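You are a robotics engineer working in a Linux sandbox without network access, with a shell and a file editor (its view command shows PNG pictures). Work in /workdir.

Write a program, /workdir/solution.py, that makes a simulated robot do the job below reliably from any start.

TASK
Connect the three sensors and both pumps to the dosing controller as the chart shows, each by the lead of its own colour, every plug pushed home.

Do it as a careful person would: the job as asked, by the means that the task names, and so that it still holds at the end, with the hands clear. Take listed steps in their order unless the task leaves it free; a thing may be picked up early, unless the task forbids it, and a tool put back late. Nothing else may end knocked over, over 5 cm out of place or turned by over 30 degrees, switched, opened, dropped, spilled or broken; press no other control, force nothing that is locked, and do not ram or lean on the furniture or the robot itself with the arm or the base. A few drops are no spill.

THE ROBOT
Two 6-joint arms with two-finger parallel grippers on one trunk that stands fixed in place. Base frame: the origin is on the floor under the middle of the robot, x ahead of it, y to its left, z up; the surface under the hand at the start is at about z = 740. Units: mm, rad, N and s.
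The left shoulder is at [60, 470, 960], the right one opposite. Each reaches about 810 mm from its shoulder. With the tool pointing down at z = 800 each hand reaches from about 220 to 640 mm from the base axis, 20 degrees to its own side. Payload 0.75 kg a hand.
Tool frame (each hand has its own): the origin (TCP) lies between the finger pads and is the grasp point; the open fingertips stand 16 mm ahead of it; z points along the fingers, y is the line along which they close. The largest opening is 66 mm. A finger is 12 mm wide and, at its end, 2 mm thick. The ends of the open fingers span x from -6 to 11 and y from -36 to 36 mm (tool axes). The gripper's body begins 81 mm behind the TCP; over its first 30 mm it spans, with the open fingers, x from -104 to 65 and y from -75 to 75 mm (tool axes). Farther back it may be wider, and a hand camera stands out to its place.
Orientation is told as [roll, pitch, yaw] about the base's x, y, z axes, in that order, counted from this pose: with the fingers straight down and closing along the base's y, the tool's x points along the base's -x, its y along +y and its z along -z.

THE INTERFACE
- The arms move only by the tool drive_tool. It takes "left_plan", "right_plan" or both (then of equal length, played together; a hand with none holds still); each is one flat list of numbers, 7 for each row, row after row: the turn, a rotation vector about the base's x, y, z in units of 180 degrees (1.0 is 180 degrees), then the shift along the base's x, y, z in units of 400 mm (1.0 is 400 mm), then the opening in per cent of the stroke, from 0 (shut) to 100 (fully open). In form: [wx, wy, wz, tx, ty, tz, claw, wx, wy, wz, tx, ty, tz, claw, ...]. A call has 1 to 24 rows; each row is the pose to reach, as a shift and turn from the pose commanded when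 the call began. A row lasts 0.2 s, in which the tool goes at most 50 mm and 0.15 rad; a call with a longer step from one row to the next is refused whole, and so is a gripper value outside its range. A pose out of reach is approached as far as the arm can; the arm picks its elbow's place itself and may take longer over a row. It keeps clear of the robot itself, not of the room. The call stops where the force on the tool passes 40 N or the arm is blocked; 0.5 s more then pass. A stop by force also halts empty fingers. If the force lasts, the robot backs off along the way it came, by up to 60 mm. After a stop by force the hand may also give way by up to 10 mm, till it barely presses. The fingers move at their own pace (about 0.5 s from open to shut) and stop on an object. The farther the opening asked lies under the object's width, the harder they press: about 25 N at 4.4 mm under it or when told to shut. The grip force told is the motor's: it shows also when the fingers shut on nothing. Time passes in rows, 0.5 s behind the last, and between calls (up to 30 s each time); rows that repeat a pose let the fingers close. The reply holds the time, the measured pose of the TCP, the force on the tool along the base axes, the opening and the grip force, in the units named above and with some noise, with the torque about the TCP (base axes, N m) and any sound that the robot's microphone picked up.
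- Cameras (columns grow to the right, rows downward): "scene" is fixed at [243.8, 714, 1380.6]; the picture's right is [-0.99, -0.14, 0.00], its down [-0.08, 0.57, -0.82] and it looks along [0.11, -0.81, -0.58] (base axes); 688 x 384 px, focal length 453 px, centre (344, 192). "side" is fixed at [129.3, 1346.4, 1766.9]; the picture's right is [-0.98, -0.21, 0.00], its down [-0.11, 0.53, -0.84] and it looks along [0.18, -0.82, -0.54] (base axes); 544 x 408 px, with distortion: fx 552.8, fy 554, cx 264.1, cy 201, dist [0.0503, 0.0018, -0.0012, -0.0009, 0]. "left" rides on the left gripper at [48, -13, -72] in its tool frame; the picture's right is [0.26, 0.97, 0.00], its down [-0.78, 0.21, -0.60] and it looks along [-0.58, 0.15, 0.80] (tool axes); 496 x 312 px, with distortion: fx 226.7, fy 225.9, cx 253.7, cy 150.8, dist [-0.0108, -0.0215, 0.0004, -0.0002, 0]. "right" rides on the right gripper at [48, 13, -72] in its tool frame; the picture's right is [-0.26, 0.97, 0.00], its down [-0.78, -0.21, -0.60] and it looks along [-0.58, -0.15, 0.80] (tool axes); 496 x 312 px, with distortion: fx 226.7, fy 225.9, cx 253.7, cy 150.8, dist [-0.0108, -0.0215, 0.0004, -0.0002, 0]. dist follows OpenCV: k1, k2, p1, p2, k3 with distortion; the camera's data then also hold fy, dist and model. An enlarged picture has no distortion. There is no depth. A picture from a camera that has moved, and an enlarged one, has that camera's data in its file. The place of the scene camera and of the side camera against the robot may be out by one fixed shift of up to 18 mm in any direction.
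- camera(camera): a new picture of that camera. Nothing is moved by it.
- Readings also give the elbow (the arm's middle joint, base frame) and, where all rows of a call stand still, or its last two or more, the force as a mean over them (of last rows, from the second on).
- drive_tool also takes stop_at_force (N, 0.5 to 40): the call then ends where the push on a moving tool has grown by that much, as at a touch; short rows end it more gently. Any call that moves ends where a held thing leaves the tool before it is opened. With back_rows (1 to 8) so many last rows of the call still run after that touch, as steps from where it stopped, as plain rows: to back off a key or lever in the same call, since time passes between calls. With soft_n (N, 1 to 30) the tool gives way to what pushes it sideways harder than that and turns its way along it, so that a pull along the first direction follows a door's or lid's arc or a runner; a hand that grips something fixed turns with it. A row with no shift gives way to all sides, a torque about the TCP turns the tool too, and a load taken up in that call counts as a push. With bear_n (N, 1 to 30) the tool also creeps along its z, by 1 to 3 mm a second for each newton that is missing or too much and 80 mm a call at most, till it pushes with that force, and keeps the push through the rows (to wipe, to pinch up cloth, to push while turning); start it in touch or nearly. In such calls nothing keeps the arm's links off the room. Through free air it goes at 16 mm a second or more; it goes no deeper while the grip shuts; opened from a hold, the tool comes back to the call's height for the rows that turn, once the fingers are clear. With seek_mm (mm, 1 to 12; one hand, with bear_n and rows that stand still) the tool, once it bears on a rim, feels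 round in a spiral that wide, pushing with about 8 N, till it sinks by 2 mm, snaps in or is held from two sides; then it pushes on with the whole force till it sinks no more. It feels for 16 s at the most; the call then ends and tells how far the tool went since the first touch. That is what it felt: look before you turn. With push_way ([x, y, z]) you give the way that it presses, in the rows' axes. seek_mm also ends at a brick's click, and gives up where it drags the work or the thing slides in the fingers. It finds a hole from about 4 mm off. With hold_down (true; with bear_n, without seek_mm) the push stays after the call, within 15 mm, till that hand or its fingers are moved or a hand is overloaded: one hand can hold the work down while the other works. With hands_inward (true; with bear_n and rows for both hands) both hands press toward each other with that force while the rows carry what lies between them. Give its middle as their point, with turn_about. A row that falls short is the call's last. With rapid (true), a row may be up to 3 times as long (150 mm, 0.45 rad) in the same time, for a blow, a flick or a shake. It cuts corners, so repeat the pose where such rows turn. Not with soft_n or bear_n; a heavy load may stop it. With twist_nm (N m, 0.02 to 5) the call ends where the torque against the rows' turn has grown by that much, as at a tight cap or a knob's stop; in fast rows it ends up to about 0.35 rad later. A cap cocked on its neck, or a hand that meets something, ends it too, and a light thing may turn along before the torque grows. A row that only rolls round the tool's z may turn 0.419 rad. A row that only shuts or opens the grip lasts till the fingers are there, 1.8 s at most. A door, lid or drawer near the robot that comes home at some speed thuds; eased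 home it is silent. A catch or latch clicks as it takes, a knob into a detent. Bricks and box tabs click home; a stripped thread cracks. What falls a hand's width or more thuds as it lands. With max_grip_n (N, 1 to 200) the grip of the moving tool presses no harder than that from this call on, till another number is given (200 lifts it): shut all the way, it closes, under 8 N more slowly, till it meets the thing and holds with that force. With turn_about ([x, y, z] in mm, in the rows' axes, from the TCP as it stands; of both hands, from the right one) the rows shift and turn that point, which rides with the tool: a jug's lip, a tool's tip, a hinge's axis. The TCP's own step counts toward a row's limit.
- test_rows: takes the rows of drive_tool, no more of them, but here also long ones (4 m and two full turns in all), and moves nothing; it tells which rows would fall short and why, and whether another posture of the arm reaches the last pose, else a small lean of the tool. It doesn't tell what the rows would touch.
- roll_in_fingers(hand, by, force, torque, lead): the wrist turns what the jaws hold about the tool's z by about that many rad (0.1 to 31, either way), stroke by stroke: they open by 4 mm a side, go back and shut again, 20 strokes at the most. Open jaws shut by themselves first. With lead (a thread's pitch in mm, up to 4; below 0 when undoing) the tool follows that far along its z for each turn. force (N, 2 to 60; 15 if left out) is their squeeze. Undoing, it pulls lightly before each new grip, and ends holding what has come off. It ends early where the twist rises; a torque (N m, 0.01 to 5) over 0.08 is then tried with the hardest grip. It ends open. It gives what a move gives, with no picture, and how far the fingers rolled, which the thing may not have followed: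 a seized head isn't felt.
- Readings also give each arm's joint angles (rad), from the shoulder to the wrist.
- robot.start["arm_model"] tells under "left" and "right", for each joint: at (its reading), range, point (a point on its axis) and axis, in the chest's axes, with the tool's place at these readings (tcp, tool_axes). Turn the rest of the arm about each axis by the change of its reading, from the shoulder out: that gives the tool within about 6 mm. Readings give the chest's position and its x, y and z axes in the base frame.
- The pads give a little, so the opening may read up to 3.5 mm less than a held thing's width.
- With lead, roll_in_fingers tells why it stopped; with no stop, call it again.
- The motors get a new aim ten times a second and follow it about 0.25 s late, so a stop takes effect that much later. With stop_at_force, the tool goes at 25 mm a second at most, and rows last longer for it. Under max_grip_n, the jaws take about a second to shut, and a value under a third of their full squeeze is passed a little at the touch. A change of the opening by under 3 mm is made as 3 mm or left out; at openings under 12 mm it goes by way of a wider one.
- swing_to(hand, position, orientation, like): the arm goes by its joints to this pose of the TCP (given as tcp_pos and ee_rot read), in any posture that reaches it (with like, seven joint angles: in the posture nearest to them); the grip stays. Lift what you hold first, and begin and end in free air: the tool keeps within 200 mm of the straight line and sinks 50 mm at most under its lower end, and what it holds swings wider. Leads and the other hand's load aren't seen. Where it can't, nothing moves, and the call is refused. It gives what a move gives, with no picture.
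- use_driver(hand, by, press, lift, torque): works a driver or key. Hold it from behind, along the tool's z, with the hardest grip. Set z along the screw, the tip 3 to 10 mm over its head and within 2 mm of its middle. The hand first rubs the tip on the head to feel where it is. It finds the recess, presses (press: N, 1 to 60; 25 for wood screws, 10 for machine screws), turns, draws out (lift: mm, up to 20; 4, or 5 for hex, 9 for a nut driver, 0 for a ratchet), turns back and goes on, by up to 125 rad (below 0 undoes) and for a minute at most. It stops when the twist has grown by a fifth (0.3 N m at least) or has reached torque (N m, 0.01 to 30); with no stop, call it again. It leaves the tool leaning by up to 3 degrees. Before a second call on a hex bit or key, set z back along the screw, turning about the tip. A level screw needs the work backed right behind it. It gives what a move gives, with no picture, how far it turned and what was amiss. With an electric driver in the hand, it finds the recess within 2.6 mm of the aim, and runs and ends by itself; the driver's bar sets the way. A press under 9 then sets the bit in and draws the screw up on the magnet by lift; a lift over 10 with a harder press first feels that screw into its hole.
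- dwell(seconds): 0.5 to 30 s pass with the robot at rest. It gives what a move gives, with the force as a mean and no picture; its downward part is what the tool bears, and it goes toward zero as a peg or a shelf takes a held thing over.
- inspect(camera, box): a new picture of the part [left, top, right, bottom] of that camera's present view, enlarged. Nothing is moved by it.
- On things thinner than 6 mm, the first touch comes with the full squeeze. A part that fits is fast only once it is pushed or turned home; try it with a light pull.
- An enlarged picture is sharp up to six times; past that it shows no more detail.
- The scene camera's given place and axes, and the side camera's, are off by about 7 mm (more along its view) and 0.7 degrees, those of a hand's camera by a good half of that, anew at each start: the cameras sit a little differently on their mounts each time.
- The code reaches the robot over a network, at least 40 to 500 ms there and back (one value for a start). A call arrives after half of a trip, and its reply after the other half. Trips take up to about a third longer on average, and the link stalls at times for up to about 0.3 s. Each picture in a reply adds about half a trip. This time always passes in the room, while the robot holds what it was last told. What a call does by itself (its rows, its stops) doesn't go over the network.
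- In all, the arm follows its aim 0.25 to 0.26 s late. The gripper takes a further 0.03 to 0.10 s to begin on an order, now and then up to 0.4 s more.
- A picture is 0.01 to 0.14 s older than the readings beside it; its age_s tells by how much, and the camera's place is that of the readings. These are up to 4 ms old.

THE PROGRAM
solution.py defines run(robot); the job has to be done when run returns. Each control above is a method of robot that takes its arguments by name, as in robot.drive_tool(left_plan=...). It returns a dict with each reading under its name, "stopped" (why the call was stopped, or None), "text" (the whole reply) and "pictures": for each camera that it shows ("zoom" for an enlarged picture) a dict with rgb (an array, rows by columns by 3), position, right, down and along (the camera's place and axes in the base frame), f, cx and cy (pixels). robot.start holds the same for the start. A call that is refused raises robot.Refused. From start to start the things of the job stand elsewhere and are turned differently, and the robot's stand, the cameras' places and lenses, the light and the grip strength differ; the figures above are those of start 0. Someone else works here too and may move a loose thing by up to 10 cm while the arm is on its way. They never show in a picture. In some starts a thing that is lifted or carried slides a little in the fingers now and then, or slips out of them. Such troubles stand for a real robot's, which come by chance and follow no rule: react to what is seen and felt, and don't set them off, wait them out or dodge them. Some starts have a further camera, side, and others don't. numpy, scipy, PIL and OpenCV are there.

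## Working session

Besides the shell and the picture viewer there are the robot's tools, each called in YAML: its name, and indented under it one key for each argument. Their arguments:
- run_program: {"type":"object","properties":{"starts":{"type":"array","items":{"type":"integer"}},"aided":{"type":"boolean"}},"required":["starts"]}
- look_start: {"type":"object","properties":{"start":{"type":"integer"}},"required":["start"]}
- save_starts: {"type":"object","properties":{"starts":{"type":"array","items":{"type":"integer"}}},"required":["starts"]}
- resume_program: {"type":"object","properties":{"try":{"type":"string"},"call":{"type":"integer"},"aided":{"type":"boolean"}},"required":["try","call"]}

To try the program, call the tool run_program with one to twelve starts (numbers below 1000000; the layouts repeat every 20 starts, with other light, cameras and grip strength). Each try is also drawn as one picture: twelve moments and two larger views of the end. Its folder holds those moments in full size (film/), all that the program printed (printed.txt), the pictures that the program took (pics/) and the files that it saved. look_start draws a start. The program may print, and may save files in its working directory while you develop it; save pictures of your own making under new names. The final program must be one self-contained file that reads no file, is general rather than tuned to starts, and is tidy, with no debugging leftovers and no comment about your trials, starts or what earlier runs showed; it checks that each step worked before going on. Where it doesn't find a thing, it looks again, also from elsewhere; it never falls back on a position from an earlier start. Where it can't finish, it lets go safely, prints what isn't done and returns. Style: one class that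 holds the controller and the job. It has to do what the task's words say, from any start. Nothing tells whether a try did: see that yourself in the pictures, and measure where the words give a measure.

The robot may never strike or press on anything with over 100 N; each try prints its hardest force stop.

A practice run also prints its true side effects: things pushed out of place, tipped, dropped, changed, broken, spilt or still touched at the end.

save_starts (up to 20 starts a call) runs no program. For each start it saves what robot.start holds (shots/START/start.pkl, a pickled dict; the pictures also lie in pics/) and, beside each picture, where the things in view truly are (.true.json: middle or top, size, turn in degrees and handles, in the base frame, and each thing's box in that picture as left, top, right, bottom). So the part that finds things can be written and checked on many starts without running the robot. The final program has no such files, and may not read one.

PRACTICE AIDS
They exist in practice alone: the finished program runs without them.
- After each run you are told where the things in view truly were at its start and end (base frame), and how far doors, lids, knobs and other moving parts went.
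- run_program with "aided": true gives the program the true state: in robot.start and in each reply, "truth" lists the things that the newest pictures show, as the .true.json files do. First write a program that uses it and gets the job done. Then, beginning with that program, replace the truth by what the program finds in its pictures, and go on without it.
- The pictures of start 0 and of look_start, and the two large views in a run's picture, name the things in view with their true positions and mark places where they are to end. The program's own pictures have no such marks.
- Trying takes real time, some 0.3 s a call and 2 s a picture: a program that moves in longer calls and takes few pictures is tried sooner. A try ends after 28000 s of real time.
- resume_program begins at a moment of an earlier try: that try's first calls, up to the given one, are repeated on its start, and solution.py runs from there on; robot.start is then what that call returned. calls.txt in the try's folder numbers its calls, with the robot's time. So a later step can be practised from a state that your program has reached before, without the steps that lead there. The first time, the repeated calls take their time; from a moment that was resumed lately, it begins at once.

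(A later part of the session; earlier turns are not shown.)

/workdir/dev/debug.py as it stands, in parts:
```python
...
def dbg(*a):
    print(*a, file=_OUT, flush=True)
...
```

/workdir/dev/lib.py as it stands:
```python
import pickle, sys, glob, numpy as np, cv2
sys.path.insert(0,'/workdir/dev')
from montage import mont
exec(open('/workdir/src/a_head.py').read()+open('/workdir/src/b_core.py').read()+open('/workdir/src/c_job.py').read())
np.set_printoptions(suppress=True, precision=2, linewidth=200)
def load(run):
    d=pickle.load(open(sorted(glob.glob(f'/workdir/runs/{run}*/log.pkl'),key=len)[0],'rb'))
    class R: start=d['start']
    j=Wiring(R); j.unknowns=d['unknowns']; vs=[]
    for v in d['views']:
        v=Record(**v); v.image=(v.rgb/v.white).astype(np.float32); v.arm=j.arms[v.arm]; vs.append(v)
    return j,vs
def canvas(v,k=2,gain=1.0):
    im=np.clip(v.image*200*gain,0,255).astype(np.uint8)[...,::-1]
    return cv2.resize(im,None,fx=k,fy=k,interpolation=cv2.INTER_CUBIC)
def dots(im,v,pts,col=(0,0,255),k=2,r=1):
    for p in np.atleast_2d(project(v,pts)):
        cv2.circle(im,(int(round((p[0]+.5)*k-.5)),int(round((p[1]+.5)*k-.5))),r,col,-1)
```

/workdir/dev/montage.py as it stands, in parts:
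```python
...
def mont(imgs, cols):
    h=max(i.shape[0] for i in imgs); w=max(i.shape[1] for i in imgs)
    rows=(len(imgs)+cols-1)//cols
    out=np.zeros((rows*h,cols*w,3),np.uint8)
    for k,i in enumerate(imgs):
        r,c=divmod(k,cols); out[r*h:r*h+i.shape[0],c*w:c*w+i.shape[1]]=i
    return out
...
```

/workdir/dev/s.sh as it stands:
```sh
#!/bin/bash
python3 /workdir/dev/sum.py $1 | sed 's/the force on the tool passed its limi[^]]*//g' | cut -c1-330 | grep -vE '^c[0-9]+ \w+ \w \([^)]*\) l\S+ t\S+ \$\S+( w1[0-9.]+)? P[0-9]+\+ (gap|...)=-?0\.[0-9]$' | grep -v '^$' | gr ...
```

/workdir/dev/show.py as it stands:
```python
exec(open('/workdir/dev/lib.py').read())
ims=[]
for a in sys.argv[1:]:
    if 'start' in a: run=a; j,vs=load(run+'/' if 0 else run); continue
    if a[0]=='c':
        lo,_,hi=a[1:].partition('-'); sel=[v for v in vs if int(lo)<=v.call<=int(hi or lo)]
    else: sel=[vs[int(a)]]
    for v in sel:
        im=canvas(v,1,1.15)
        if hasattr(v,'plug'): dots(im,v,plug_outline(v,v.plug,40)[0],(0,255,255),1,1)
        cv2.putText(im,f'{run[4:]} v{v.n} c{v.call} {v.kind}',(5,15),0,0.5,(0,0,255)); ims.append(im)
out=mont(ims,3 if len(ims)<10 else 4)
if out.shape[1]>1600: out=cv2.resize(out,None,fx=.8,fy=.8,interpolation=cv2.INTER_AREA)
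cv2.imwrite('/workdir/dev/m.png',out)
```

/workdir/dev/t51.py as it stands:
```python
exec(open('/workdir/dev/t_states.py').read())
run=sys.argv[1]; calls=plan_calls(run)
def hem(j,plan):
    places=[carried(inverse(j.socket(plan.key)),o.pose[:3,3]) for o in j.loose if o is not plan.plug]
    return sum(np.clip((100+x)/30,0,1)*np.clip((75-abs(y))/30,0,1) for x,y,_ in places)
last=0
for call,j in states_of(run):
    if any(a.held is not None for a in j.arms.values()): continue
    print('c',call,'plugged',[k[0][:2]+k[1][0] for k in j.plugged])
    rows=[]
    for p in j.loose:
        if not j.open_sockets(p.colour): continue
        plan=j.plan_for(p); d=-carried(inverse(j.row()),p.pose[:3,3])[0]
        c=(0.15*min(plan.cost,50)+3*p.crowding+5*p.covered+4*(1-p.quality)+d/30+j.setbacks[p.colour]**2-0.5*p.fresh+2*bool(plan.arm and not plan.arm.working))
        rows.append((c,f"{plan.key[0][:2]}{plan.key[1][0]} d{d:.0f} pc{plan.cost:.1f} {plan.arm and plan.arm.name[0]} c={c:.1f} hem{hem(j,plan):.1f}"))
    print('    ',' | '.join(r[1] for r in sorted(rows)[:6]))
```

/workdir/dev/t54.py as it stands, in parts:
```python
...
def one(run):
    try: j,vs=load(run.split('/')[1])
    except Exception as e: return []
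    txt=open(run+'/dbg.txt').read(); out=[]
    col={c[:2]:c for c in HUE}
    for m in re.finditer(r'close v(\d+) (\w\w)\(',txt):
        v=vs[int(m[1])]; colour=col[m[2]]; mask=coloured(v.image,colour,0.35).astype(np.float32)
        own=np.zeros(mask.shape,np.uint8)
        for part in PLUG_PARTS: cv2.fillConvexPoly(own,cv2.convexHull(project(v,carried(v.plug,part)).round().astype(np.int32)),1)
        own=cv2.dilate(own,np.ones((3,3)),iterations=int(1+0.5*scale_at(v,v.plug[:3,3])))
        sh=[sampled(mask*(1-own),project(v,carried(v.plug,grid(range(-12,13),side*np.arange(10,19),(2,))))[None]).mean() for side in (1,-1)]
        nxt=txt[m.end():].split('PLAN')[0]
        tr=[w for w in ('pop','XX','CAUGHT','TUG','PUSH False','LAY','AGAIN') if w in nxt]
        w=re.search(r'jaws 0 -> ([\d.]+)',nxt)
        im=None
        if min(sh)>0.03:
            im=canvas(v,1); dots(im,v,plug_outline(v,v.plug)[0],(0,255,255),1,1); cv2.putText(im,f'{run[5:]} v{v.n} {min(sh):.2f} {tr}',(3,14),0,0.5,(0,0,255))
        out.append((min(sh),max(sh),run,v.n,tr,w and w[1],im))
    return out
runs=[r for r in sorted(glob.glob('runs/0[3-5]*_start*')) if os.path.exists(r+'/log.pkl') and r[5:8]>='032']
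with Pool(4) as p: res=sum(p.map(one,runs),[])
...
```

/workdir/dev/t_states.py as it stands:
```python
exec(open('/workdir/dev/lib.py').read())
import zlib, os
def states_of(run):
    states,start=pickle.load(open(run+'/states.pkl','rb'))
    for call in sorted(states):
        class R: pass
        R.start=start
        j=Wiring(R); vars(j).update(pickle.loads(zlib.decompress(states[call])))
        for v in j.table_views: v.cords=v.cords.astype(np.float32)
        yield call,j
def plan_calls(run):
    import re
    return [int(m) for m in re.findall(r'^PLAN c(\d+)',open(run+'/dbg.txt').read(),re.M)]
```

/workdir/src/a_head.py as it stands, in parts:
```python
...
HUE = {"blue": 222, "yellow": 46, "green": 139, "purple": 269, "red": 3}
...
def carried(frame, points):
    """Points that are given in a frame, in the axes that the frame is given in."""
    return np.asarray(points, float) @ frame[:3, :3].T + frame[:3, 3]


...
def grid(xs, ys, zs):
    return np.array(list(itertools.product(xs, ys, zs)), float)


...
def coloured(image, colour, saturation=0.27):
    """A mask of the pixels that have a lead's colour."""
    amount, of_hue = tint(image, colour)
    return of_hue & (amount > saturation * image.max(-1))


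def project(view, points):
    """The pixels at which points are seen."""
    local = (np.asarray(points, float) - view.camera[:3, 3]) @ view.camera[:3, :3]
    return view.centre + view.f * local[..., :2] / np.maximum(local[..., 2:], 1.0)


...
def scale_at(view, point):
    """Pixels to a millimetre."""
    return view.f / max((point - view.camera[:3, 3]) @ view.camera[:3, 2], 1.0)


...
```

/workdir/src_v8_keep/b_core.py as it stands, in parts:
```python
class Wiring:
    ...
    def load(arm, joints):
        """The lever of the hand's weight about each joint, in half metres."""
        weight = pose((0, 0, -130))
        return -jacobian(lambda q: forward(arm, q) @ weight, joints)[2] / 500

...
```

```bash
cd /workdir && dev/s.sh 056 | cut -c1-290 | grep -v "^END\|^CHECK"; grep -n -B14 -A22 -m1 "XX" runs/056_start6139/dbg.txt | cut -c1-190
```

```text
===== 056_start6001
c31 grd l (531,144 h-125 c0.0) l32 t17 $10.5 [!40N] P8+ gap=-0.3
c136 rec l (421,108 h72 c0.0) l-8 t27 $4.8 [!40N] [!40N] P9+ gap=0.6
c203 red r (458,94 h74 c0.0) l-16 t32 $5.2 P9+ gap=-1.2
c346 puc l (370,1 h78 c0.0) l-16 t17 $8.2 [!40N] P8+ gap=0.1
===== 056_start6009
c136 grc l (434,13 h-66 c0.0) l0 t27 $2.3 [!40N] P8+ gap=-0.1
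===== 056_start6015
c241 bld l (289,-64 h-125 c0.0) l8 t22 $1.1 P4- [SHED c265] P9+ gap=-0.1
===== 056_start6018
c36 red r (505,-190 h121 c0.0) l-32 t-12 $20.8 w15.5 [LAY c48 red]
c217 yec l (308,6 h-84 c0.0) l0 t22 $2.5 [!40N] [!40N] P9- [SHED c248] P9+ gap=0.2
c342 bld l (329,103 h-117 c1.0) l0 t22 $1.9 [XX c349 t535.6 pick: something is in the way of the fingers]
c353 bld l (330,101 h-116 c0.1) l0 t32 $1.7 P9+ gap=0.9 gap=-0.1
===== 056_start6026
c338 pud r (374,-90 h66 c0.0C) l8 t22 $1.2 [TUG c340 pu(374,-89,746 h66 q0.70 c0.1C*)] [tug right [ 347.8 -138.1  755. ] to [ 317.8 -198.1  755. ] length 56]
===== 056_start6033
c102 grd l (423,8 h-116 c0.0) l32 t27 $10.6 w14.4 [!40N] P10- [SHED c135] P11+ gap=0.0
c377 blc N (183,-120 h-107 c0.0) None [TUG c377 bl(183,-120,745 h-107 q1.00 c0.0*)] [tug left [227.5  -8.3 756.4] to [347.5  -8.3 756.4] length 120]
===== 056_start6037
c35 red r (431,-56 h123 c0.0) l-32 t17 $9.6 w15.6 P9+ gap=3.3 gap=3.5 [AGAIN c68 red 3.5] [!40N] [!40N] P6- gap=2.1 [AGAIN c89 red 2.1 ANEW] [! c97 t128.4 ['heard: pop']] [SHED c97] P9+
c229 grd l (448,44 h-100 c0.0) l24 t-12 $17.3 w15.2 [LAY c240 grd]
===== 056_start6099
c219 pud N (500,96 h93 c0.0) None [TUG c219 pu(500,96,745 h93 q1.00 c0.0*)] [tug left [422.5  23.6 756.4] to [302.5  53.6 756.4] length 120] [! c232 t332.4 ['heard: pop']]
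===== 056_start6119
c97 red r (503,30 h96 c0.0) l-32 t17 $9.1 w14.6 [!40N] [!40N] P12- [SHED c135] [XX c143 t253.0 insert: the plug has turned too far in the fingers] [LAY c144 red]
c153 red r (445,-263 h-7 c0.0) l-8 t27 $1.3 P8+ gap=None
c261 pud N (504,97 h93 c0.0) None [TUG c261 pu(504,97,747 h93 q0.97 c0.0*)] [tug left [440.1  38.8 756.4] to [320.1  38.8 756.4] length 104]
c390 bld l (324,169 h-89 c0.2) l0 t22 $2.1 P8+ gap=-1.9
c424 blc l (285,179 h-87 c0.0) l-8 t22 $1.3 [!40N] [!40N] P10- [SHED c456] P9+ gap=-0.4
===== 056_start6139
c133 puc l (464,93 h93 c0.0) l-16 t17 $8.0 [!40N] P5+ gap=-0.0
c269 pud N (503,97 h94 c0.0) None [TUG c269 pu(503,97,747 h94 q0.99 c0.0*)] [tug left [428.1  25.7 756.4] to [308.1  55.7 756.4] length 120]
c321 pud r (419,84 h46 c0.0) l0 t32 $2.4 w14.0 [!40N] [XX c334 t476.8 move: stopped in row 9 (right hand): ] [LAY c335 pud] [!40N] [XX c340 t488.1 move: stopped in row 7 (right hand): ] [! c341 t489.4 ['heard: pop', 'stopped in row 3 (right hand): ] [XX c341 t489.4 move: stopped in row 3 (
===== 056_start6159
c221 pud l (505,99 h93 c0.0) l-32 t22 $22.2 w15.5 [LAY c232 pud]
===== 056_start6179
c97 puc r (464,95 h93 c0.0) l-24 t32 $8.2 w14.3 [!40N] P8+ gap=-0.0
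c166 pud l (500,99 h94 c0.0) l-24 t-12 $19.7 w14.3 [LAY c177 pud]
c220 yed l (391,75 h-120 c0.0) l0 t22 $0.8 [TUG c222 ye(392,74,747 h-120 q0.90 c0.7C*)] [tug left [411.  109.3 755. ] to [441.  169.3 755. ] length 40]
c272 yec l (357,96 h-112 c0.0) l0 t22 $0.9 P10+ gap=0.9 gap=1.0 [AGAIN c308 yec 1.0] gap=0.0
c359 pud r (305,-4 h-38 c0.2) l8 t22 $1.1 w17.3 P8+ gap=None
c394 bld l (323,167 h-92 c0.2C) l0 t22 $0.3 [TUG c396 bl(324,167,746 h-93 q0.58 c0.1C*)] [tug left [323.1 238.3 755. ] to [263.1 298.3 755. ] length 72]
368-PLAN c321 t455.4 pud right pu(419,84,746 h46 q0.96 c0.0*) lean 0 tilt 32 cost 2.4
369-    move right c322 t458.0 to [415.5  80.3 805.6] err [-3.   1.2  0.1] [0.1 0.1 1.2] F [-8.3, -15.0, 3.8] 
370-  close v75 pu(419,83,746 h44 q0.96 c0.0*) 0 28
371-    move right c324 t459.6 to [415.4  79.  787.9] err [1.5 2.3 4.9] [ 0.9 -0.8 -0.1] F [2.1, 2.2, 5.6] 
372-    move right c325 t460.7 to [415.4  79.  773.9] err [-2.4 -0.9 -2.3] [-0.3  0.4  0.4] F [-1.7, -3.0, 3.8] 
373-    move right c326 t461.8 to [415.4  79.  773.9] err [-0.1  0.2  0.4] [ 0.  -0.  -0.1] F [-8.0, -12.8, 3.0] 
374-    move right c327 t463.2 to [415.4  79.  764.9] err [0.1 1.2 3.8] [ 0.6 -0.2  0. ] F [-1.3, -3.8, 5.6] 
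375-    move right c328 t464.6 to [415.4  79.  757.9] err [2.1 1.6 5.5] [ 0.7 -0.4 -0.1] F [-8.4, -13.4, 8.3] 
376-    move right c329 t465.8 to [415.4  79.  757.9] err [1.  0.6 3.2] [ 0.2 -0.1 -0. ] F [0.5, 1.1, 8.1] 
377-  jaws 0 -> 14.0 32.8
378-    move right c332 t474.1 to [405.8  79.  827.9] err [  1.5 -10.4 -20.5] [-2.7  1.1 -0.7] F [12.1, 14.4, -8.0] via
379-  held v77 q0.71 n1 change [-3.3 -1.1  1.9] [ 9.9 -0.1 -1.1]
380- INSERT c333 pud roll 0
381-  !! c334 t476.8 ['stopped in row 9 (right hand): the force on the tool passed its limit at 40 N (the readings are from after the stop); the commanded pose is now the measured one']
382:XX c334 t476.8 move: stopped in row 9 (right hand): the force on the tool passed its limit at 40 N (the readings are from after the stop); the commanded pose is now the measured one
383-    move right c335 t478.0 to [433.4 -36.6 832.4] err [-0.2  0.8 -0.1] [-0.1 -0.2  0.1] F [3.9, 3.4, -2.8] via
384- LAY c335 pud
385-    move right c336 t481.3 to [431.3 -39.9 816. ] err [-0.6  3.2 -2.7] [ 0.3 -1.3  0.4] F [1.4, -0.8, 0.0] 
386-    move right c337 t482.8 to [431.3 -39.9 773. ] err [1.7 3.3 8.4] [ 0.8 -0.5  0.3] F [0.7, 4.7, 6.9] 
387-    move right c338 t484.4 to [431.3 -39.9 762. ] err [3.3 3.4 7. ] [ 0.7 -0.7 -0.2] F [4.7, 7.9, 7.5] 
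388-  jaws 30 -> 31.0 4.4
389-  !! c340 t488.1 ['stopped in row 7 (right hand): the force on the tool passed its limit at 40 N (the readings are from after the stop); the commanded pose is now the measured one']
390-XX c340 t488.1 move: stopped in row 7 (right hand): the force on the tool passed its limit at 40 N (the readings are from after the stop); the commanded pose is now the measured one
391-  !! c341 t489.4 ['heard: pop', 'stopped in row 3 (right hand): the force on the tool passed its limit at 52 N (the readings are from after the stop); the commanded pose is now the measu
392-XX c341 t489.4 move: stopped in row 3 (right hand): the force on the tool passed its limit at 52 N (the readings are from after the stop); the commanded pose is now the measured one
393-    move right c342 t492.9 to [ 250. -380. 1000.] err [-2.4 13.  11.6] [ 3.2  3.  -0.5] F [8.7, 4.5, 1.1] 
394-    move left c343 t495.5 to [352.5 122.5 945.7] err [ -0.5  -0.8 -13.2] [1.3 1.4 0.2] F [-11.2, 14.3, -4.2] 
395-  table v78 pu(442,-43,747 h-27 q0.60 c0.0)
396-    move left c345 t498.9 to [ 250.  380. 1000.] err [2.  1.  4.6] [-0.7 -2.  -0.1] F [9.0, -5.6, 4.6] 
397-    move right c346 t502.1 to [374.7 -29.7 864.4] err [ 7.7  8.  -5.3] [-0.  -3.6  3.1] F [-6.8, -15.3, -0.1] 
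398-  table v79 pu(445,-40,746 h-22 q1.00 c0.0*)
399-PLAN c347 t502.1 pud right pu(445,-40,746 h-22 q1.00 c0.0*) lean 8 tilt 22 cost 1.1
400-    move right c348 t504.3 to [438.5 -46.  806.4] err [-4.4 -0.7 -2.1] [-0.9 -1.2 -0.1] F [-6.6, -8.2, 3.7] 
401-  close v80 pu(444,-40,747 h-22 q1.00 c0.0*) 0 28
402-    move right c350 t505.7 to [438.2 -43.8 789.3] err [0.  0.9 0. ] [ 0.1 -0.1 -0.2] F [-8.4, -11.1, 3.8] 
403-    move right c351 t506.8 to [438.9 -42.  775.4] err [-0.3 -1.  -0.2] [-0.1  0.1 -0.3] F [-7.2, -10.4, 4.4] 
404-    move right c352 t508.0 to [439.4 -40.8 766.5] err [-4.2  2.4 -0.7] [ 0.1 -0.1  0.2] F [-8.5, -12.5, 4.2] 
```

```bash
cd /workdir && python3 dev/show.py 056_start6139 c266-350 2>&1 | tail -2; grep -A32 "^PLAN c269" runs/056_start6139/dbg.txt | grep -vE "move" | cut -c1-170; grep -E "XX|AGAIN|HOME|!!" runs/056_start6037/dbg.txt | cut -c1-120 | tail -24
```

```text
PLAN c269 t378.4 pud None pu(503,97,747 h94 q0.99 c0.0*) None
 TUG c269 pu(503,97,747 h94 q0.99 c0.0*)
  table v64 bl(285,176,748 h-89 q1.00 c0.0) ye(365,116,746 h-107 q0.85 c0.0) pu(504,97,747 h94 q0.95 c0.0*)
  cord grips v64 7 best 7.1 [429.1  24.5 743. ] 120
  tug left [428.1  25.7 756.4] to [308.1  55.7 756.4] length 120
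  cord shift v65 [-0.  0.  0.]
  jaws 1.4 -> 3.4 11.4
  jaws 30 -> 30.1 0.1
  table v66 bl(285,176,748 h-89 q1.00 c0.0) ye(365,116,746 h-107 q0.85 c0.0)
  table v67 bl(284,176,745 h-89 q0.90 c0.5*) pu(419,80,747 h45 q0.63 c0.6C*)
PLAN c286 t406.7 blc left bl(284,176,745 h-89 q0.90 c0.5*) lean -8 tilt 22 cost 0.4
  close v68 bl(286,175,746 h-89 q0.90 c0.6*) -6 21
  jaws 0 -> 13.0 32.6
  held v70 q0.87 n1 change [2.4 0.6 3. ] [-0.   1.7  1.5]
 INSERT c296 blc roll 0
 HOME v103 puc -0.1 q0.82 ring 22 [ 0.2  0.3 -0.2] [-2.  -0.2 -0.7]
 HOME v104 rec -0.6 q0.86 ring 25 [ 0.7  0.2 -0.4] [-2.3  0.7 -0.7]
 HOME v105 pud 0.0 q0.84 ring 25 [0. 0. 0.] [-5.2 -0.  -0.9]
 HOME v106 red 3.3 q0.92 ring 8 [-2.8 -1.2  0. ] [1.8 0.6 3.2]
 AGAIN c469 red 3.3 
  !! c485 t656.3 ['stopped in row 3 (right hand): the force on the tool passed its limit at 40 N (the readings are from 
  !! c487 t659.8 ['stopped in row 3 (right hand): the force on the tool passed its limit at 40 N (the readings are from 
 HOME v108 red 3.1 q0.58 ring 17 [-2.7 -1.5 -0.1] [-3.4  0.2  3.5]
 AGAIN c492 red 3.1 ANEW
  !! c500 t676.0 ['heard: pop']
  !! c502 t680.9 ['stopped in row 13 (right hand): the force on the tool passed its limit at 40 N (the readings are from
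XX c502 t680.9 move: stopped in row 13 (right hand): the force on the tool passed its limit at 40 N (the readings are fr
  !! c538 t735.1 ['heard: snap']
 HOME v118 red -0.5 q0.72 ring 25 [ 0.5  0.  -0.2] [ 2.4  0.5 -0.1]
 HOME v119 red -0.4 q0.72 ring 25 [ 0.5  0.1 -0.2] [-0.2  0.6 -0. ]
 HOME v120 pud -0.0 q0.87 ring 26 [ 0.2  0.  -0.1] [-3.9 -0.2 -0.9]
 HOME v121 rec -0.1 q0.79 ring 28 [ 0.1  0.1 -0.1] [0.2 0.7 0.4]
 HOME v122 puc -0.1 q0.77 ring 23 [ 0.2  0.2 -0.2] [-2.2 -0.1 -0.7]
 HOME v123 grc -0.1 q0.84 ring 23 [ 0.2  0.2 -0.1] [ 2.8  0.3 -0.1]
 HOME v124 yec -0.4 q0.88 ring 23 [ 0.5  0.2 -0.2] [1.1 0.5 0.4]
 HOME v125 blc -0.3 q0.81 ring 25 [ 0.4 -0.1 -0.2] [3.2 0.3 0.4]
 HOME v126 grd -0.1 q0.95 ring 25 [ 0.2 -0.1 -0. ] [-1.4  0.1  0.3]
 HOME v127 yed -0.1 q0.89 ring 23 [ 0.2  0.1 -0.1] [-2.1  0.4 -0.4]
 HOME v128 bld 0.0 q0.97 ring 26 [ 0.1 -0.2 -0.1] [2.6 0.2 0.5]
```

View /workdir/dev/m.png

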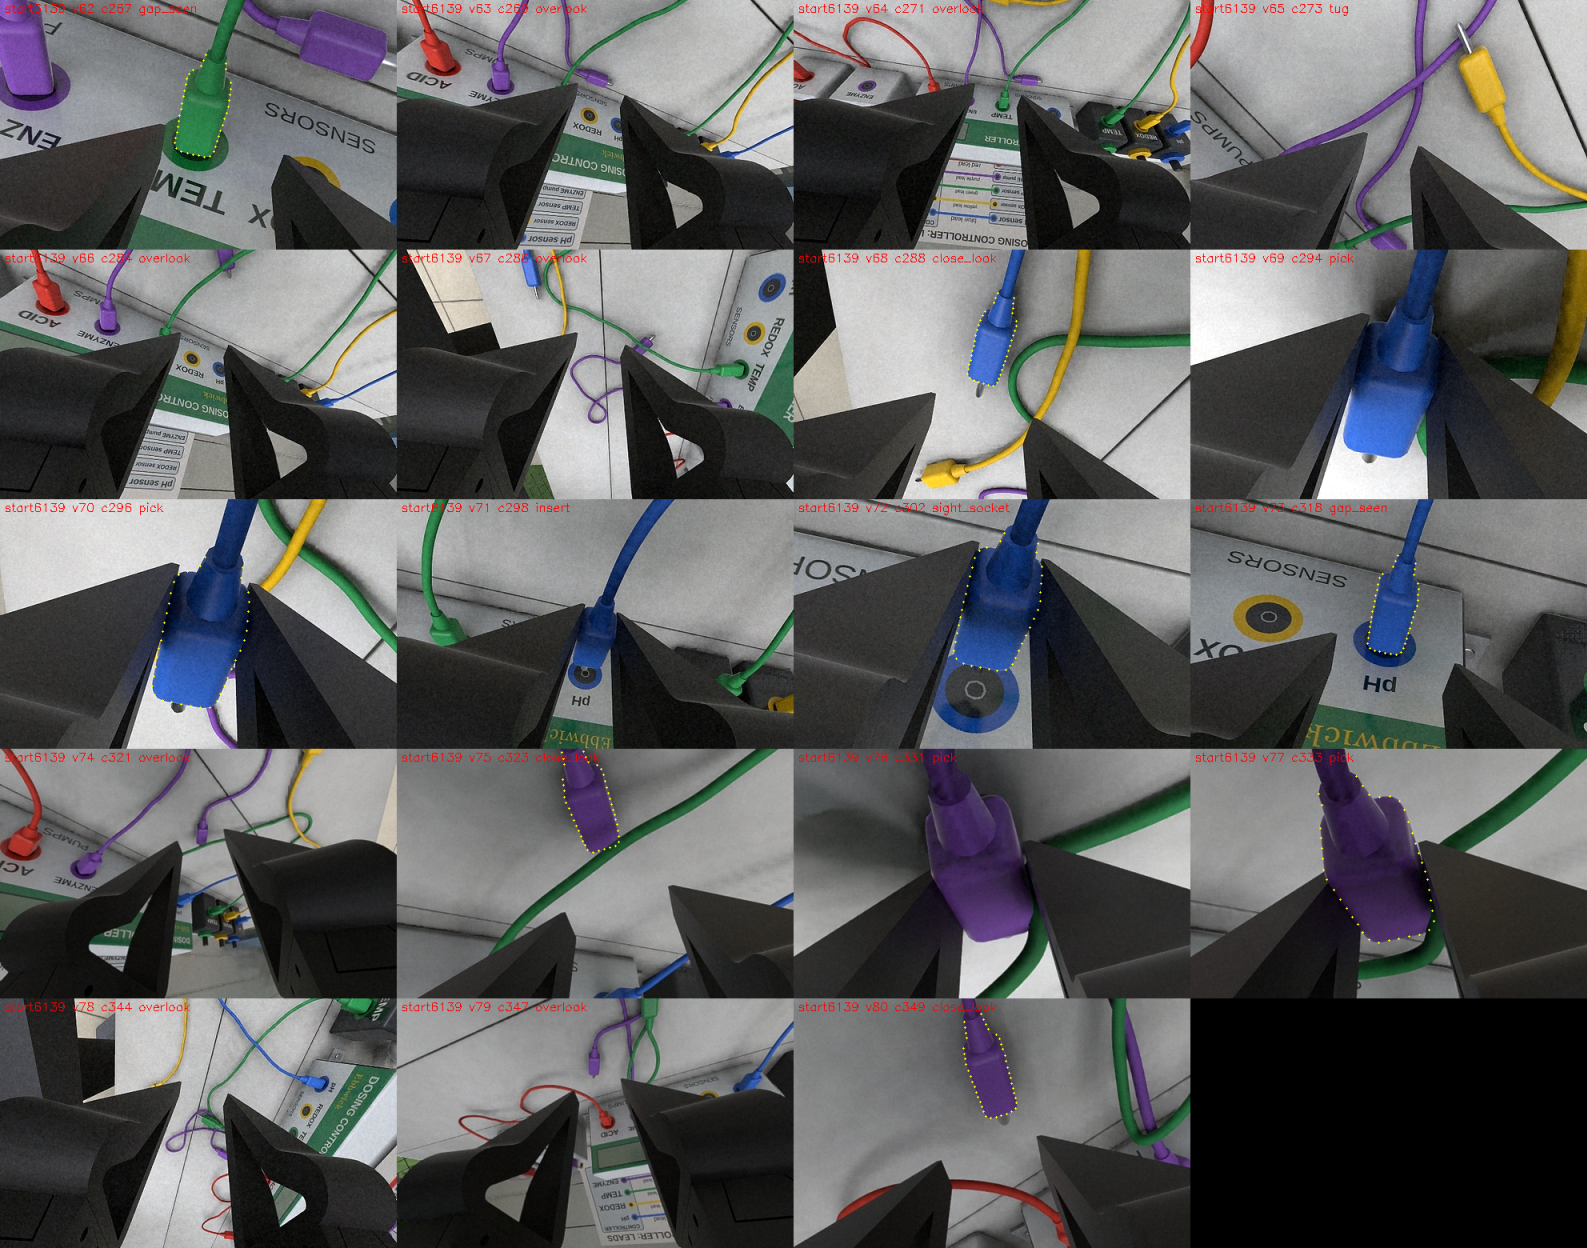

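```bash
cd /workdir && sed -i 's/rows.append((c,f"/rows.append((c+6*hem(j,plan),f"/; s/c={c:.1f} hem/c={c+6*hem(j,plan):.1f} q{p.quality:.1f}{"C"*bool(p.covered)} hem/; s/{"C"\*bool(p.covered)}/{chr(67)*bool(p.covered)}/' dev/t51.py; for r in 6139 6119 6099; do python3 dev/t51.py runs/056_start$r | sed -n 5,16p | cut -c1-210; echo; done
cat > dev/t56.py <<'E'
exec(open('/workdir/dev/t_states.py').read())
from multiprocessing import Pool
import re
def one(run):
    j,vs=load(run.split('/')[1]); txt=open(run+'/dbg.txt').read(); out=[]
    for a,b in zip(vs,vs[1:]):
        if a.kind=='pick' and b.kind=='pick' and hasattr(b,'colour'):
            i=txt.index(f'held v{b.n} '); w=float(re.findall(r'jaws 0 -> ([\d.]+)',txt[:i])[-1]); nxt=txt[i:].split('PLAN')[0]
            tr=[k for k in ('pop','XX','PUSH False','LAY','AGAIN') if k in nxt]
            for v in (a,b): v.image=None; v.arm=None
            out.append((run[5:],w,tr,a,b))
    return out
runs=[r for r in sorted(glob.glob('runs/0[3-5]*_start*')) if os.path.exists(r+'/log.pkl') and r[5:8]>='037']
with Pool(4) as p: res=sum(p.map(one,runs),[])
pickle.dump(res,open('/tmp/picks.pkl','wb')); print(len(res))
E
python3 dev/t56.py
```

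```text
c 98 plugged ['red', 'rec']
     grd d50 pc6.8 l c=5.4 q0.8 hem0.0 | puc d70 pc7.9 l c=6.3 q0.8 hem0.0 | pud d30 pcinf None c=8.6 q1.0 hem0.0 | bld d209 pc1.5 l c=9.5 q0.9 hem0.0 | yed d139 pc1.3 l c=13.2 q0.7C hem0.0 | grc d97 pc3.0 l c=
c 131 plugged ['red', 'rec', 'grd']
     yed d139 pc0.8 l c=4.8 q1.0 hem0.0 | puc d70 pc8.6 r c=6.7 q0.7 hem0.0 | bld d208 pc1.0 l c=7.4 q0.9 hem0.0 | pud d30 pcinf None c=8.8 q0.9 hem0.0 | grc d91 pc2.5 l c=17.1 q1.0 hem2.0 | yec d174 pc0.9 l c=
c 161 plugged ['red', 'rec', 'grd', 'puc']
     yed d140 pc0.8 l c=4.8 q1.0 hem0.0 | bld d209 pc1.0 l c=7.3 q1.0 hem0.0 | pud d30 pcinf None c=10.0 q0.6 hem0.0 | grc d91 pc2.5 l c=11.1 q1.0 hem1.0 | blc d249 pc1.3 l c=14.9 q1.0 hem1.0 | yec d175 pc0.9 l
c 194 plugged ['red', 'rec', 'grd', 'puc', 'yed']
     bld d209 pc1.0 l c=7.2 q1.0 hem0.0 | pud d30 pcinf None c=9.9 q0.6 hem0.0 | grc d90 pc2.5 l c=11.1 q1.0 hem1.0 | blc d248 pc1.3 l c=15.0 q1.0 hem1.1 | yec d174 pc0.9 l c=18.3 q0.8C hem1.1
c 232 plugged ['red', 'rec', 'grd', 'puc', 'yed', 'bld']
     grc d91 pc1.3 l c=9.4 q1.0 hem1.0 | pud d29 pcinf None c=9.9 q0.6 hem0.0 | yec d168 pc0.9 l c=12.7 q0.8 hem1.1 | blc d248 pc1.1 l c=14.7 q1.0 hem1.0
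c 267 plugged ['red', 'rec', 'grd', 'puc', 'yed', 'bld', 'grc']
     pud d29 pcinf None c=9.9 q0.6 hem0.0 | yec d168 pc0.9 l c=12.3 q0.8 hem1.0 | blc d248 pc1.3 l c=12.8 q1.0 hem0.7

c 94 plugged ['grd', 'yed']
     red d28 pc11.1 r c=4.9 q0.9 hem0.0 | rec d68 pc3.7 r c=5.1 q0.9 hem0.0 | bld d209 pc1.0 l c=7.3 q0.9 hem0.0 | pud d38 pc11.5 r c=11.4 q0.6C hem0.0 | blc d249 pc1.2 l c=16.4 q1.0 hem1.3 | puc d69 pc7.9 r c=
c 149 plugged ['grd', 'yed']
     rec d69 pc3.4 r c=3.8 q1.0 hem0.0 | red d100 pc1.0 r c=5.3 q0.8 hem0.0 | pud d30 pc22.6 l c=6.4 q1.0 hem0.0 | bld d209 pc1.5 l c=9.7 q0.9 hem0.0 | puc d67 pc5.1 l c=12.9 q0.5 hem1.0 | blc d249 pc1.7 l c=20
c 187 plugged ['grd', 'yed', 'red']
     puc d69 pc7.4 l c=6.3 q1.0 hem0.1 | pud d29 pc22.7 l c=6.5 q1.0 hem0.0 | rec d90 pc2.0 r c=6.5 q0.5 hem0.0 | bld d209 pc1.6 l c=15.8 q0.6C hem0.0 | grc d97 pc1.8 l c=18.4 q1.0 hem2.0 | yec d171 pc1.4 l c=2
c 224 plugged ['grd', 'yed', 'red', 'puc']
     rec d91 pc2.1 r c=6.5 q0.5 hem0.0 | pud d30 pcinf None c=8.5 q1.0 hem0.0 | grc d91 pc1.8 l c=11.5 q0.9 hem1.0 | yec d171 pc1.4 l c=14.7 q0.9 hem1.0 | bld d210 pc1.6 l c=15.8 q0.6C hem0.0 | blc d249 pc1.7 l
c 258 plugged ['grd', 'yed', 'red', 'puc', 'rec']
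     pud d30 pc21.4 l c=6.6 q0.9 hem0.0 | grc d91 pc1.8 l c=11.5 q0.9 hem1.0 | yec d171 pc1.4 l c=14.7 q0.9 hem1.0 | bld d210 pc1.6 l c=15.8 q0.6C hem0.0 | blc d249 pc1.7 l c=17.9 q0.9 hem1.1
c 276 plugged ['grd', 'yed', 'red', 'puc', 'rec']
     pud d29 pcinf None c=8.8 q1.0 hem0.0 | grc d90 pc1.3 l c=9.5 q0.9 hem1.0 | yec d171 pc0.9 l c=12.7 q0.9 hem1.0 | bld d210 pc1.1 l c=13.7 q0.6C hem0.0 | blc d249 pc1.2 l c=15.5 q0.9 hem1.1

c 93 plugged ['red', 'rec']
     puc d71 pc7.5 r c=3.6 q1.0 hem0.0 | grd d51 pc6.9 l c=5.7 q0.8 hem0.0 | pud d31 pc22.1 l c=6.3 q1.0 hem0.0 | yed d140 pc1.3 l c=7.1 q0.9 hem0.0 | bld d210 pc1.6 l c=10.3 q0.7 hem0.0 | grc d94 pc2.9 l c=18.
c 125 plugged ['red', 'rec', 'puc']
     grd d51 pc6.4 l c=3.6 q0.8 hem0.0 | pud d30 pc21.9 l c=4.5 q1.0 hem0.0 | yed d139 pc0.8 l c=4.9 q1.0 hem0.0 | bld d209 pc1.0 l c=8.1 q0.8 hem0.0 | grc d95 pc2.4 l c=10.6 q1.0 hem1.0 | yec d174 pc0.9 l c=14
c 159 plugged ['red', 'rec', 'puc', 'grd']
     yed d140 pc0.8 l c=4.9 q1.0 hem0.0 | bld d208 pc0.9 l c=8.2 q0.7 hem0.0 | pud d30 pcinf None c=9.1 q0.8 hem0.0 | yec d174 pc0.9 l c=14.0 q0.5 hem1.0 | blc d250 pc1.2 l c=14.9 q0.9 hem1.0 | grc d92 pc2.4 l 
c 187 plugged ['red', 'rec', 'puc', 'grd', 'yed']
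     bld d208 pc1.0 l c=7.3 q1.0 hem0.0 | pud d30 pcinf None c=9.1 q0.8 hem0.0 | yec d172 pc0.9 l c=12.8 q0.8 hem1.0 | blc d248 pc1.3 l c=14.4 q0.9 hem1.0 | grc d92 pc2.4 l c=17.8 q0.6C hem1.0
c 217 plugged ['red', 'rec', 'puc', 'grd', 'yed', 'bld']
     pud d30 pcinf None c=9.1 q0.8 hem0.0 | grc d90 pc1.3 l c=9.2 q1.0 hem1.0 | yec d171 pc0.9 l c=12.3 q0.9 hem1.0 | blc d248 pc1.1 l c=14.6 q1.0 hem1.0
c 234 plugged ['red', 'rec', 'puc', 'grd', 'yed', 'bld']
     pud d30 pcinf None c=8.7 q1.0 hem0.0 | grc d90 pc1.2 l c=9.5 q0.9 hem1.0 | yec d172 pc0.9 l c=12.6 q0.9 hem1.0 | blc d248 pc1.1 l c=15.0 q1.0 hem1.1

888
```

```bash
cd /workdir && cat > dev/t57.py <<'E'
exec(open('/workdir/dev/t_states.py').read())
res=pickle.load(open('/tmp/picks.pkl','rb'))
rows=[]
for run,w,tr,a,b in res:
    f=[]
    for v in (a,b):
        v.image=(v.rgb/v.white).astype(np.float32)
        other=np.any([coloured(v.image,c,0.35) for c in HUE if c!=b.colour],axis=0)
        # region between the fingers, in the tool frame
        pts=grid(range(-8,13,1),np.linspace(-w/2-1,w/2+1,15),range(-14,17,3))
        px=project(v,carried(v.tool,pts)); hull=cv2.convexHull(px.round().astype(np.int32))
        reg=np.zeros(other.shape,np.uint8); cv2.fillConvexPoly(reg,hull,1)
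        thick=cv2.distanceTransform(other.astype(np.uint8),cv2.DIST_L2,5)/scale_at(v,v.tool[:3,3])
        f.append((other,reg>0,thick))
    sc=scale_at(a,a.tool[:3,3])
    same=(f[0][0]&f[1][0]&f[0][1]).sum()/sc**2
    rows.append((same,(f[0][0]&f[0][1]).sum()/sc**2,(f[1][0]&f[1][1]).sum()/sc**2,(f[1][2]*f[1][1]).max(),run,w,tr,a,b))
    a.image=b.image=None
key=int(sys.argv[1]); rows.sort(key=lambda r:-r[key]); ims=[]
for r in rows[:24]:
    print(np.round(r[:4],1),*r[4:7],r[7].n)
    pair=np.hstack([cv2.resize(v.rgb[:,100:400,::-1],(195,203),interpolation=cv2.INTER_AREA) for v in r[7:9]])
    pair=np.clip(pair*1.3,0,255).astype(np.uint8); cv2.putText(pair,f'{r[4]} v{r[7].n} w{r[5]} {r[0]:.0f}/{r[1]:.0f}/{r[2]:.0f} t{r[3]:.1f}',(3,14),0,0.45,(0,0,255)); ims.append(pair)
cv2.imwrite('dev/m.png',mont(ims,4))
print('wide:',[(r[4],r[7].n,r[5],r[6]) for r in rows if r[5]>16])
E
python3 dev/t57.py 0
```

```text
[23.5 48.3 50.   1.5] 056_start6139 14.0 ['pop', 'XX', 'LAY'] 76
[21.  67.5 45.3  1.4] 040_start135 12.9 [] 46
[18.6 32.5 33.3  2. ] 053_start5019 13.0 [] 31
[16.8 23.9 25.9  1.2] 044_start136 13.0 [] 83
[12.  20.4 28.8  1.2] 054_start6016 13.0 [] 81
[11.1 38.4 29.8  0.7] 056_start6099 13.0 [] 100
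[11.  41.8 28.1  1.3] 056_start6018 12.9 [] 82
[ 9.9 26.8 12.3  0.8] 054_start6002 12.9 [] 53
[ 9.3 24.5 23.2  1.5] 044_start136 12.7 [] 69
[ 8.7 22.1 15.7  2.5] 056_start6026 13.0 [] 38
[ 7.3 39.  15.5  0.6] 054_start6079 12.9 ['PUSH False'] 60
[ 5.9 38.7 19.3  0.8] 040_start124 13.0 [] 60
[ 5.6 22.6 29.5  0.8] 044_start147 13.1 [] 87
[ 4.9 43.6 28.1  1.6] 045_start179 13.0 [] 16
[ 4.4 48.4 13.9  0.8] 037_start104 13.2 [] 66
[ 3.4 46.  17.3  0.8] 043_start127 13.0 [] 8
[ 3.3 28.3 11.3  0.6] 037_start101 13.0 [] 29
[ 3.2 20.9 11.3  0.9] 040_start126 13.0 [] 90
[ 2.8 27.3 15.5  0.7] 045_start176 12.9 [] 69
[ 2.8 38.  14.8  0.7] 056_start6001 13.0 [] 29
[ 2.7 18.  31.9  2.1] 056_start6026 12.8 [] 16
[ 2.6 37.8 21.5  1.3] 045_start176 12.9 [] 62
[ 2.5 30.6  9.   0.6] 044_start141 12.9 [] 29
[ 2.4 35.5 31.8  1.6] 056_start6159 12.9 [] 23
wide: [('038_start117', 87, 18.2, ['PUSH False', 'AGAIN']), ('037_start104', 52, 18.3, []), ('037_start106', 23, 16.2, []), ('037_start108', 16, 16.4, []), ('037_start108', 49, 17.4, []), ('037_start111', 16, 16.2, []), ('038_start119', 24, 16.1, []), ('040_start128', 16, 16.3, []), ('044_start148', 58, 17.6, []), ('044_start151', 16, 16.2, []), ('045_start179', 78, 18.2, ['LAY']), ('045_start179', 95, 16.9, []), ('056_start6018', 28, 18.1, []), ('056_start6037', 113, 17.5, []), ('056_start6179', 83, 17.3, [])]
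```

View /workdir/dev/m.png

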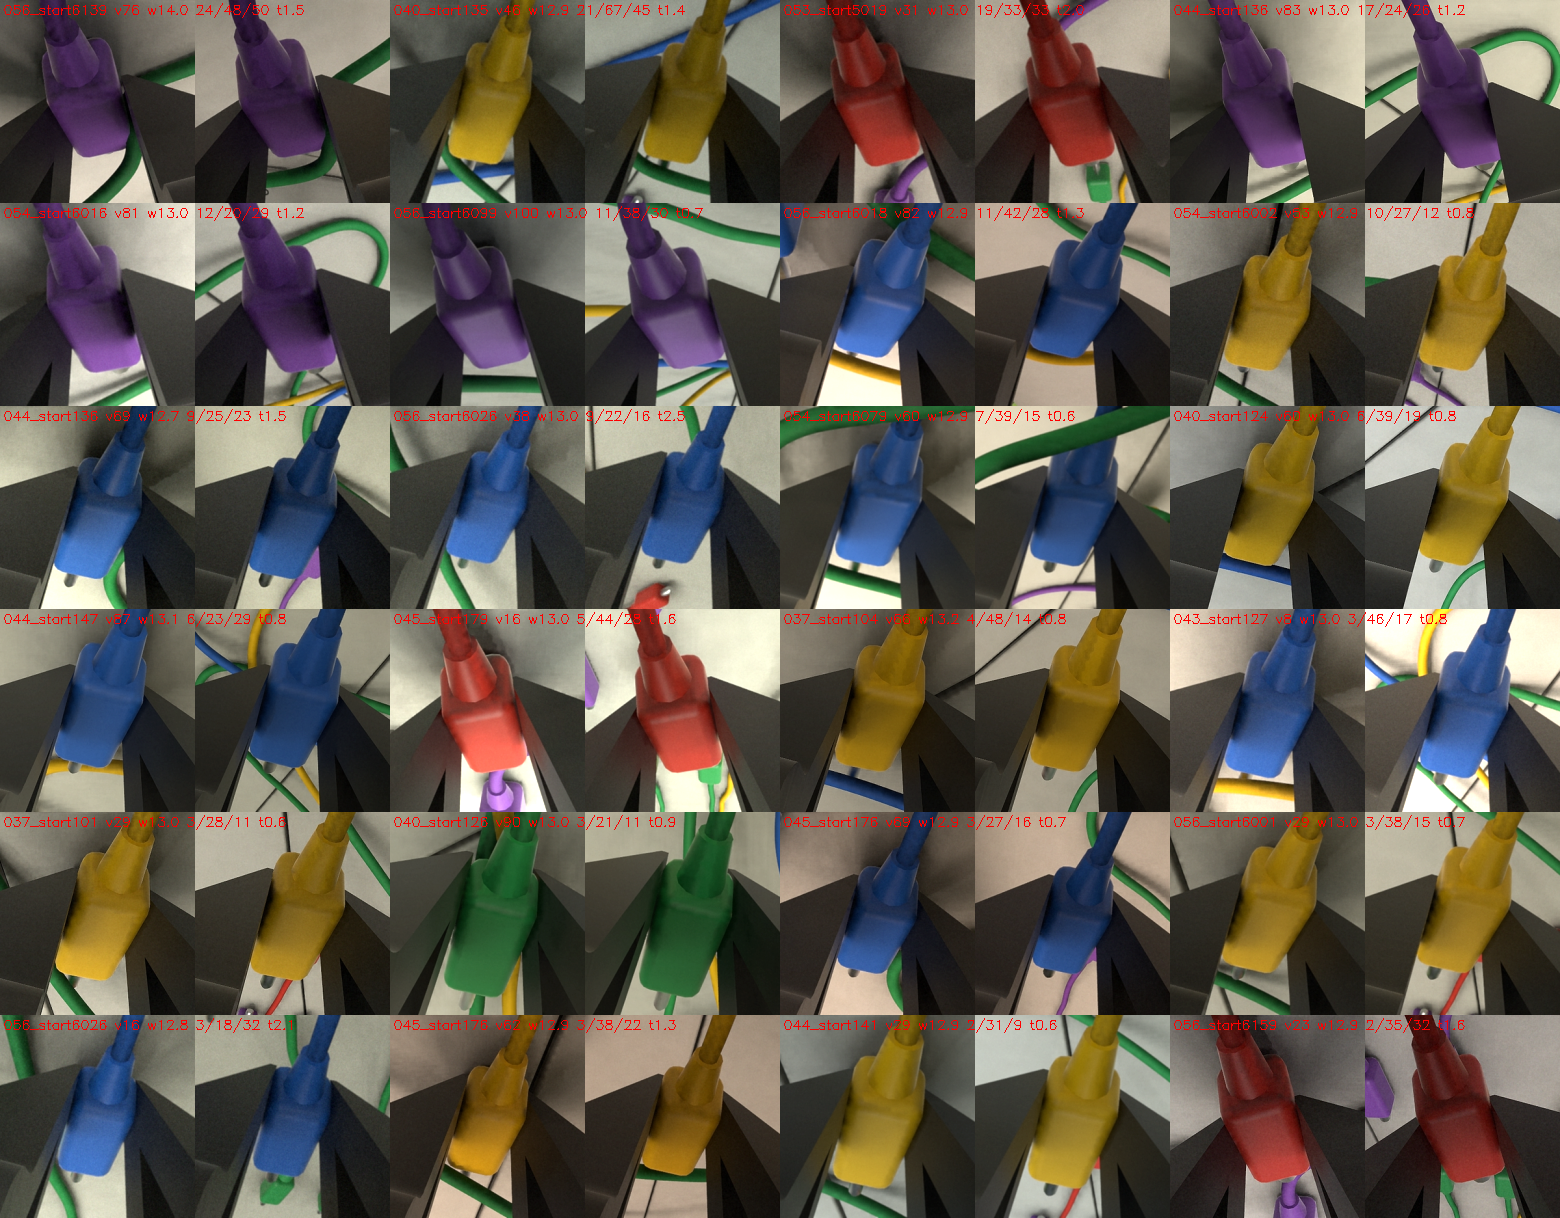

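```bash
cd /workdir && sed -e 's/^key=int(sys.argv\[1\]); rows.sort(key=lambda r:-r\[key\])/rows=[r for r in rows if r[5]>13.4]; print(len(rows)); rows=sorted(rows,key=lambda r:-r[1])[:10]+sorted([r for r in rows if r[5]>16.5],key=lambda r:-r[5])/; /^print(.wide/d' dev/t57.py > dev/t58.py && python3 dev/t58.py
```

```text
101
[23.5 48.3 50.   1.5] 056_start6139 14.0 ['pop', 'XX', 'LAY'] 76
[ 0.9 45.1  0.9  0.3] 054_start6039 15.3 ['XX', 'PUSH False', 'LAY'] 16
[ 0.  35.9 24.5  1.1] 056_start6099 13.9 [] 23
[ 0.  34.6  9.4  0.5] 056_start6179 14.3 [] 30
[ 0.  34.   0.1  0.1] 056_start6119 14.6 ['XX', 'PUSH False', 'LAY'] 29
[ 0.  33.3  1.3  0.6] 056_start6159 15.8 [] 16
[ 0.  31.   3.7  0.5] 045_start179 15.1 [] 23
[ 0.  28.8  1.3  0.4] 056_start6099 15.9 [] 16
[ 0.  28.4  0.   0.1] 054_start6059 14.9 [] 16
[ 0.  27.7  0.   0.1] 054_start6019 14.8 [] 16
[ 0.   0.1 22.   0.8] 037_start104 18.3 [] 52
[  1.1  19.6 119.2   4.3] 038_start117 18.2 ['PUSH False', 'AGAIN'] 87
[0.  0.  4.2 0.6] 045_start179 18.2 ['LAY'] 78
[0.  0.1 0.8 0.1] 056_start6018 18.1 [] 28
[0. 0. 0. 0.] 044_start148 17.6 [] 58
[ 0.   0.  56.9  4.4] 056_start6037 17.5 [] 113
[0. 0. 0. 0.] 037_start108 17.4 [] 49
[0.  0.  9.5 0.6] 056_start6179 17.3 [] 83
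[ 0.   0.  50.5  1.9] 045_start179 16.9 [] 95
```

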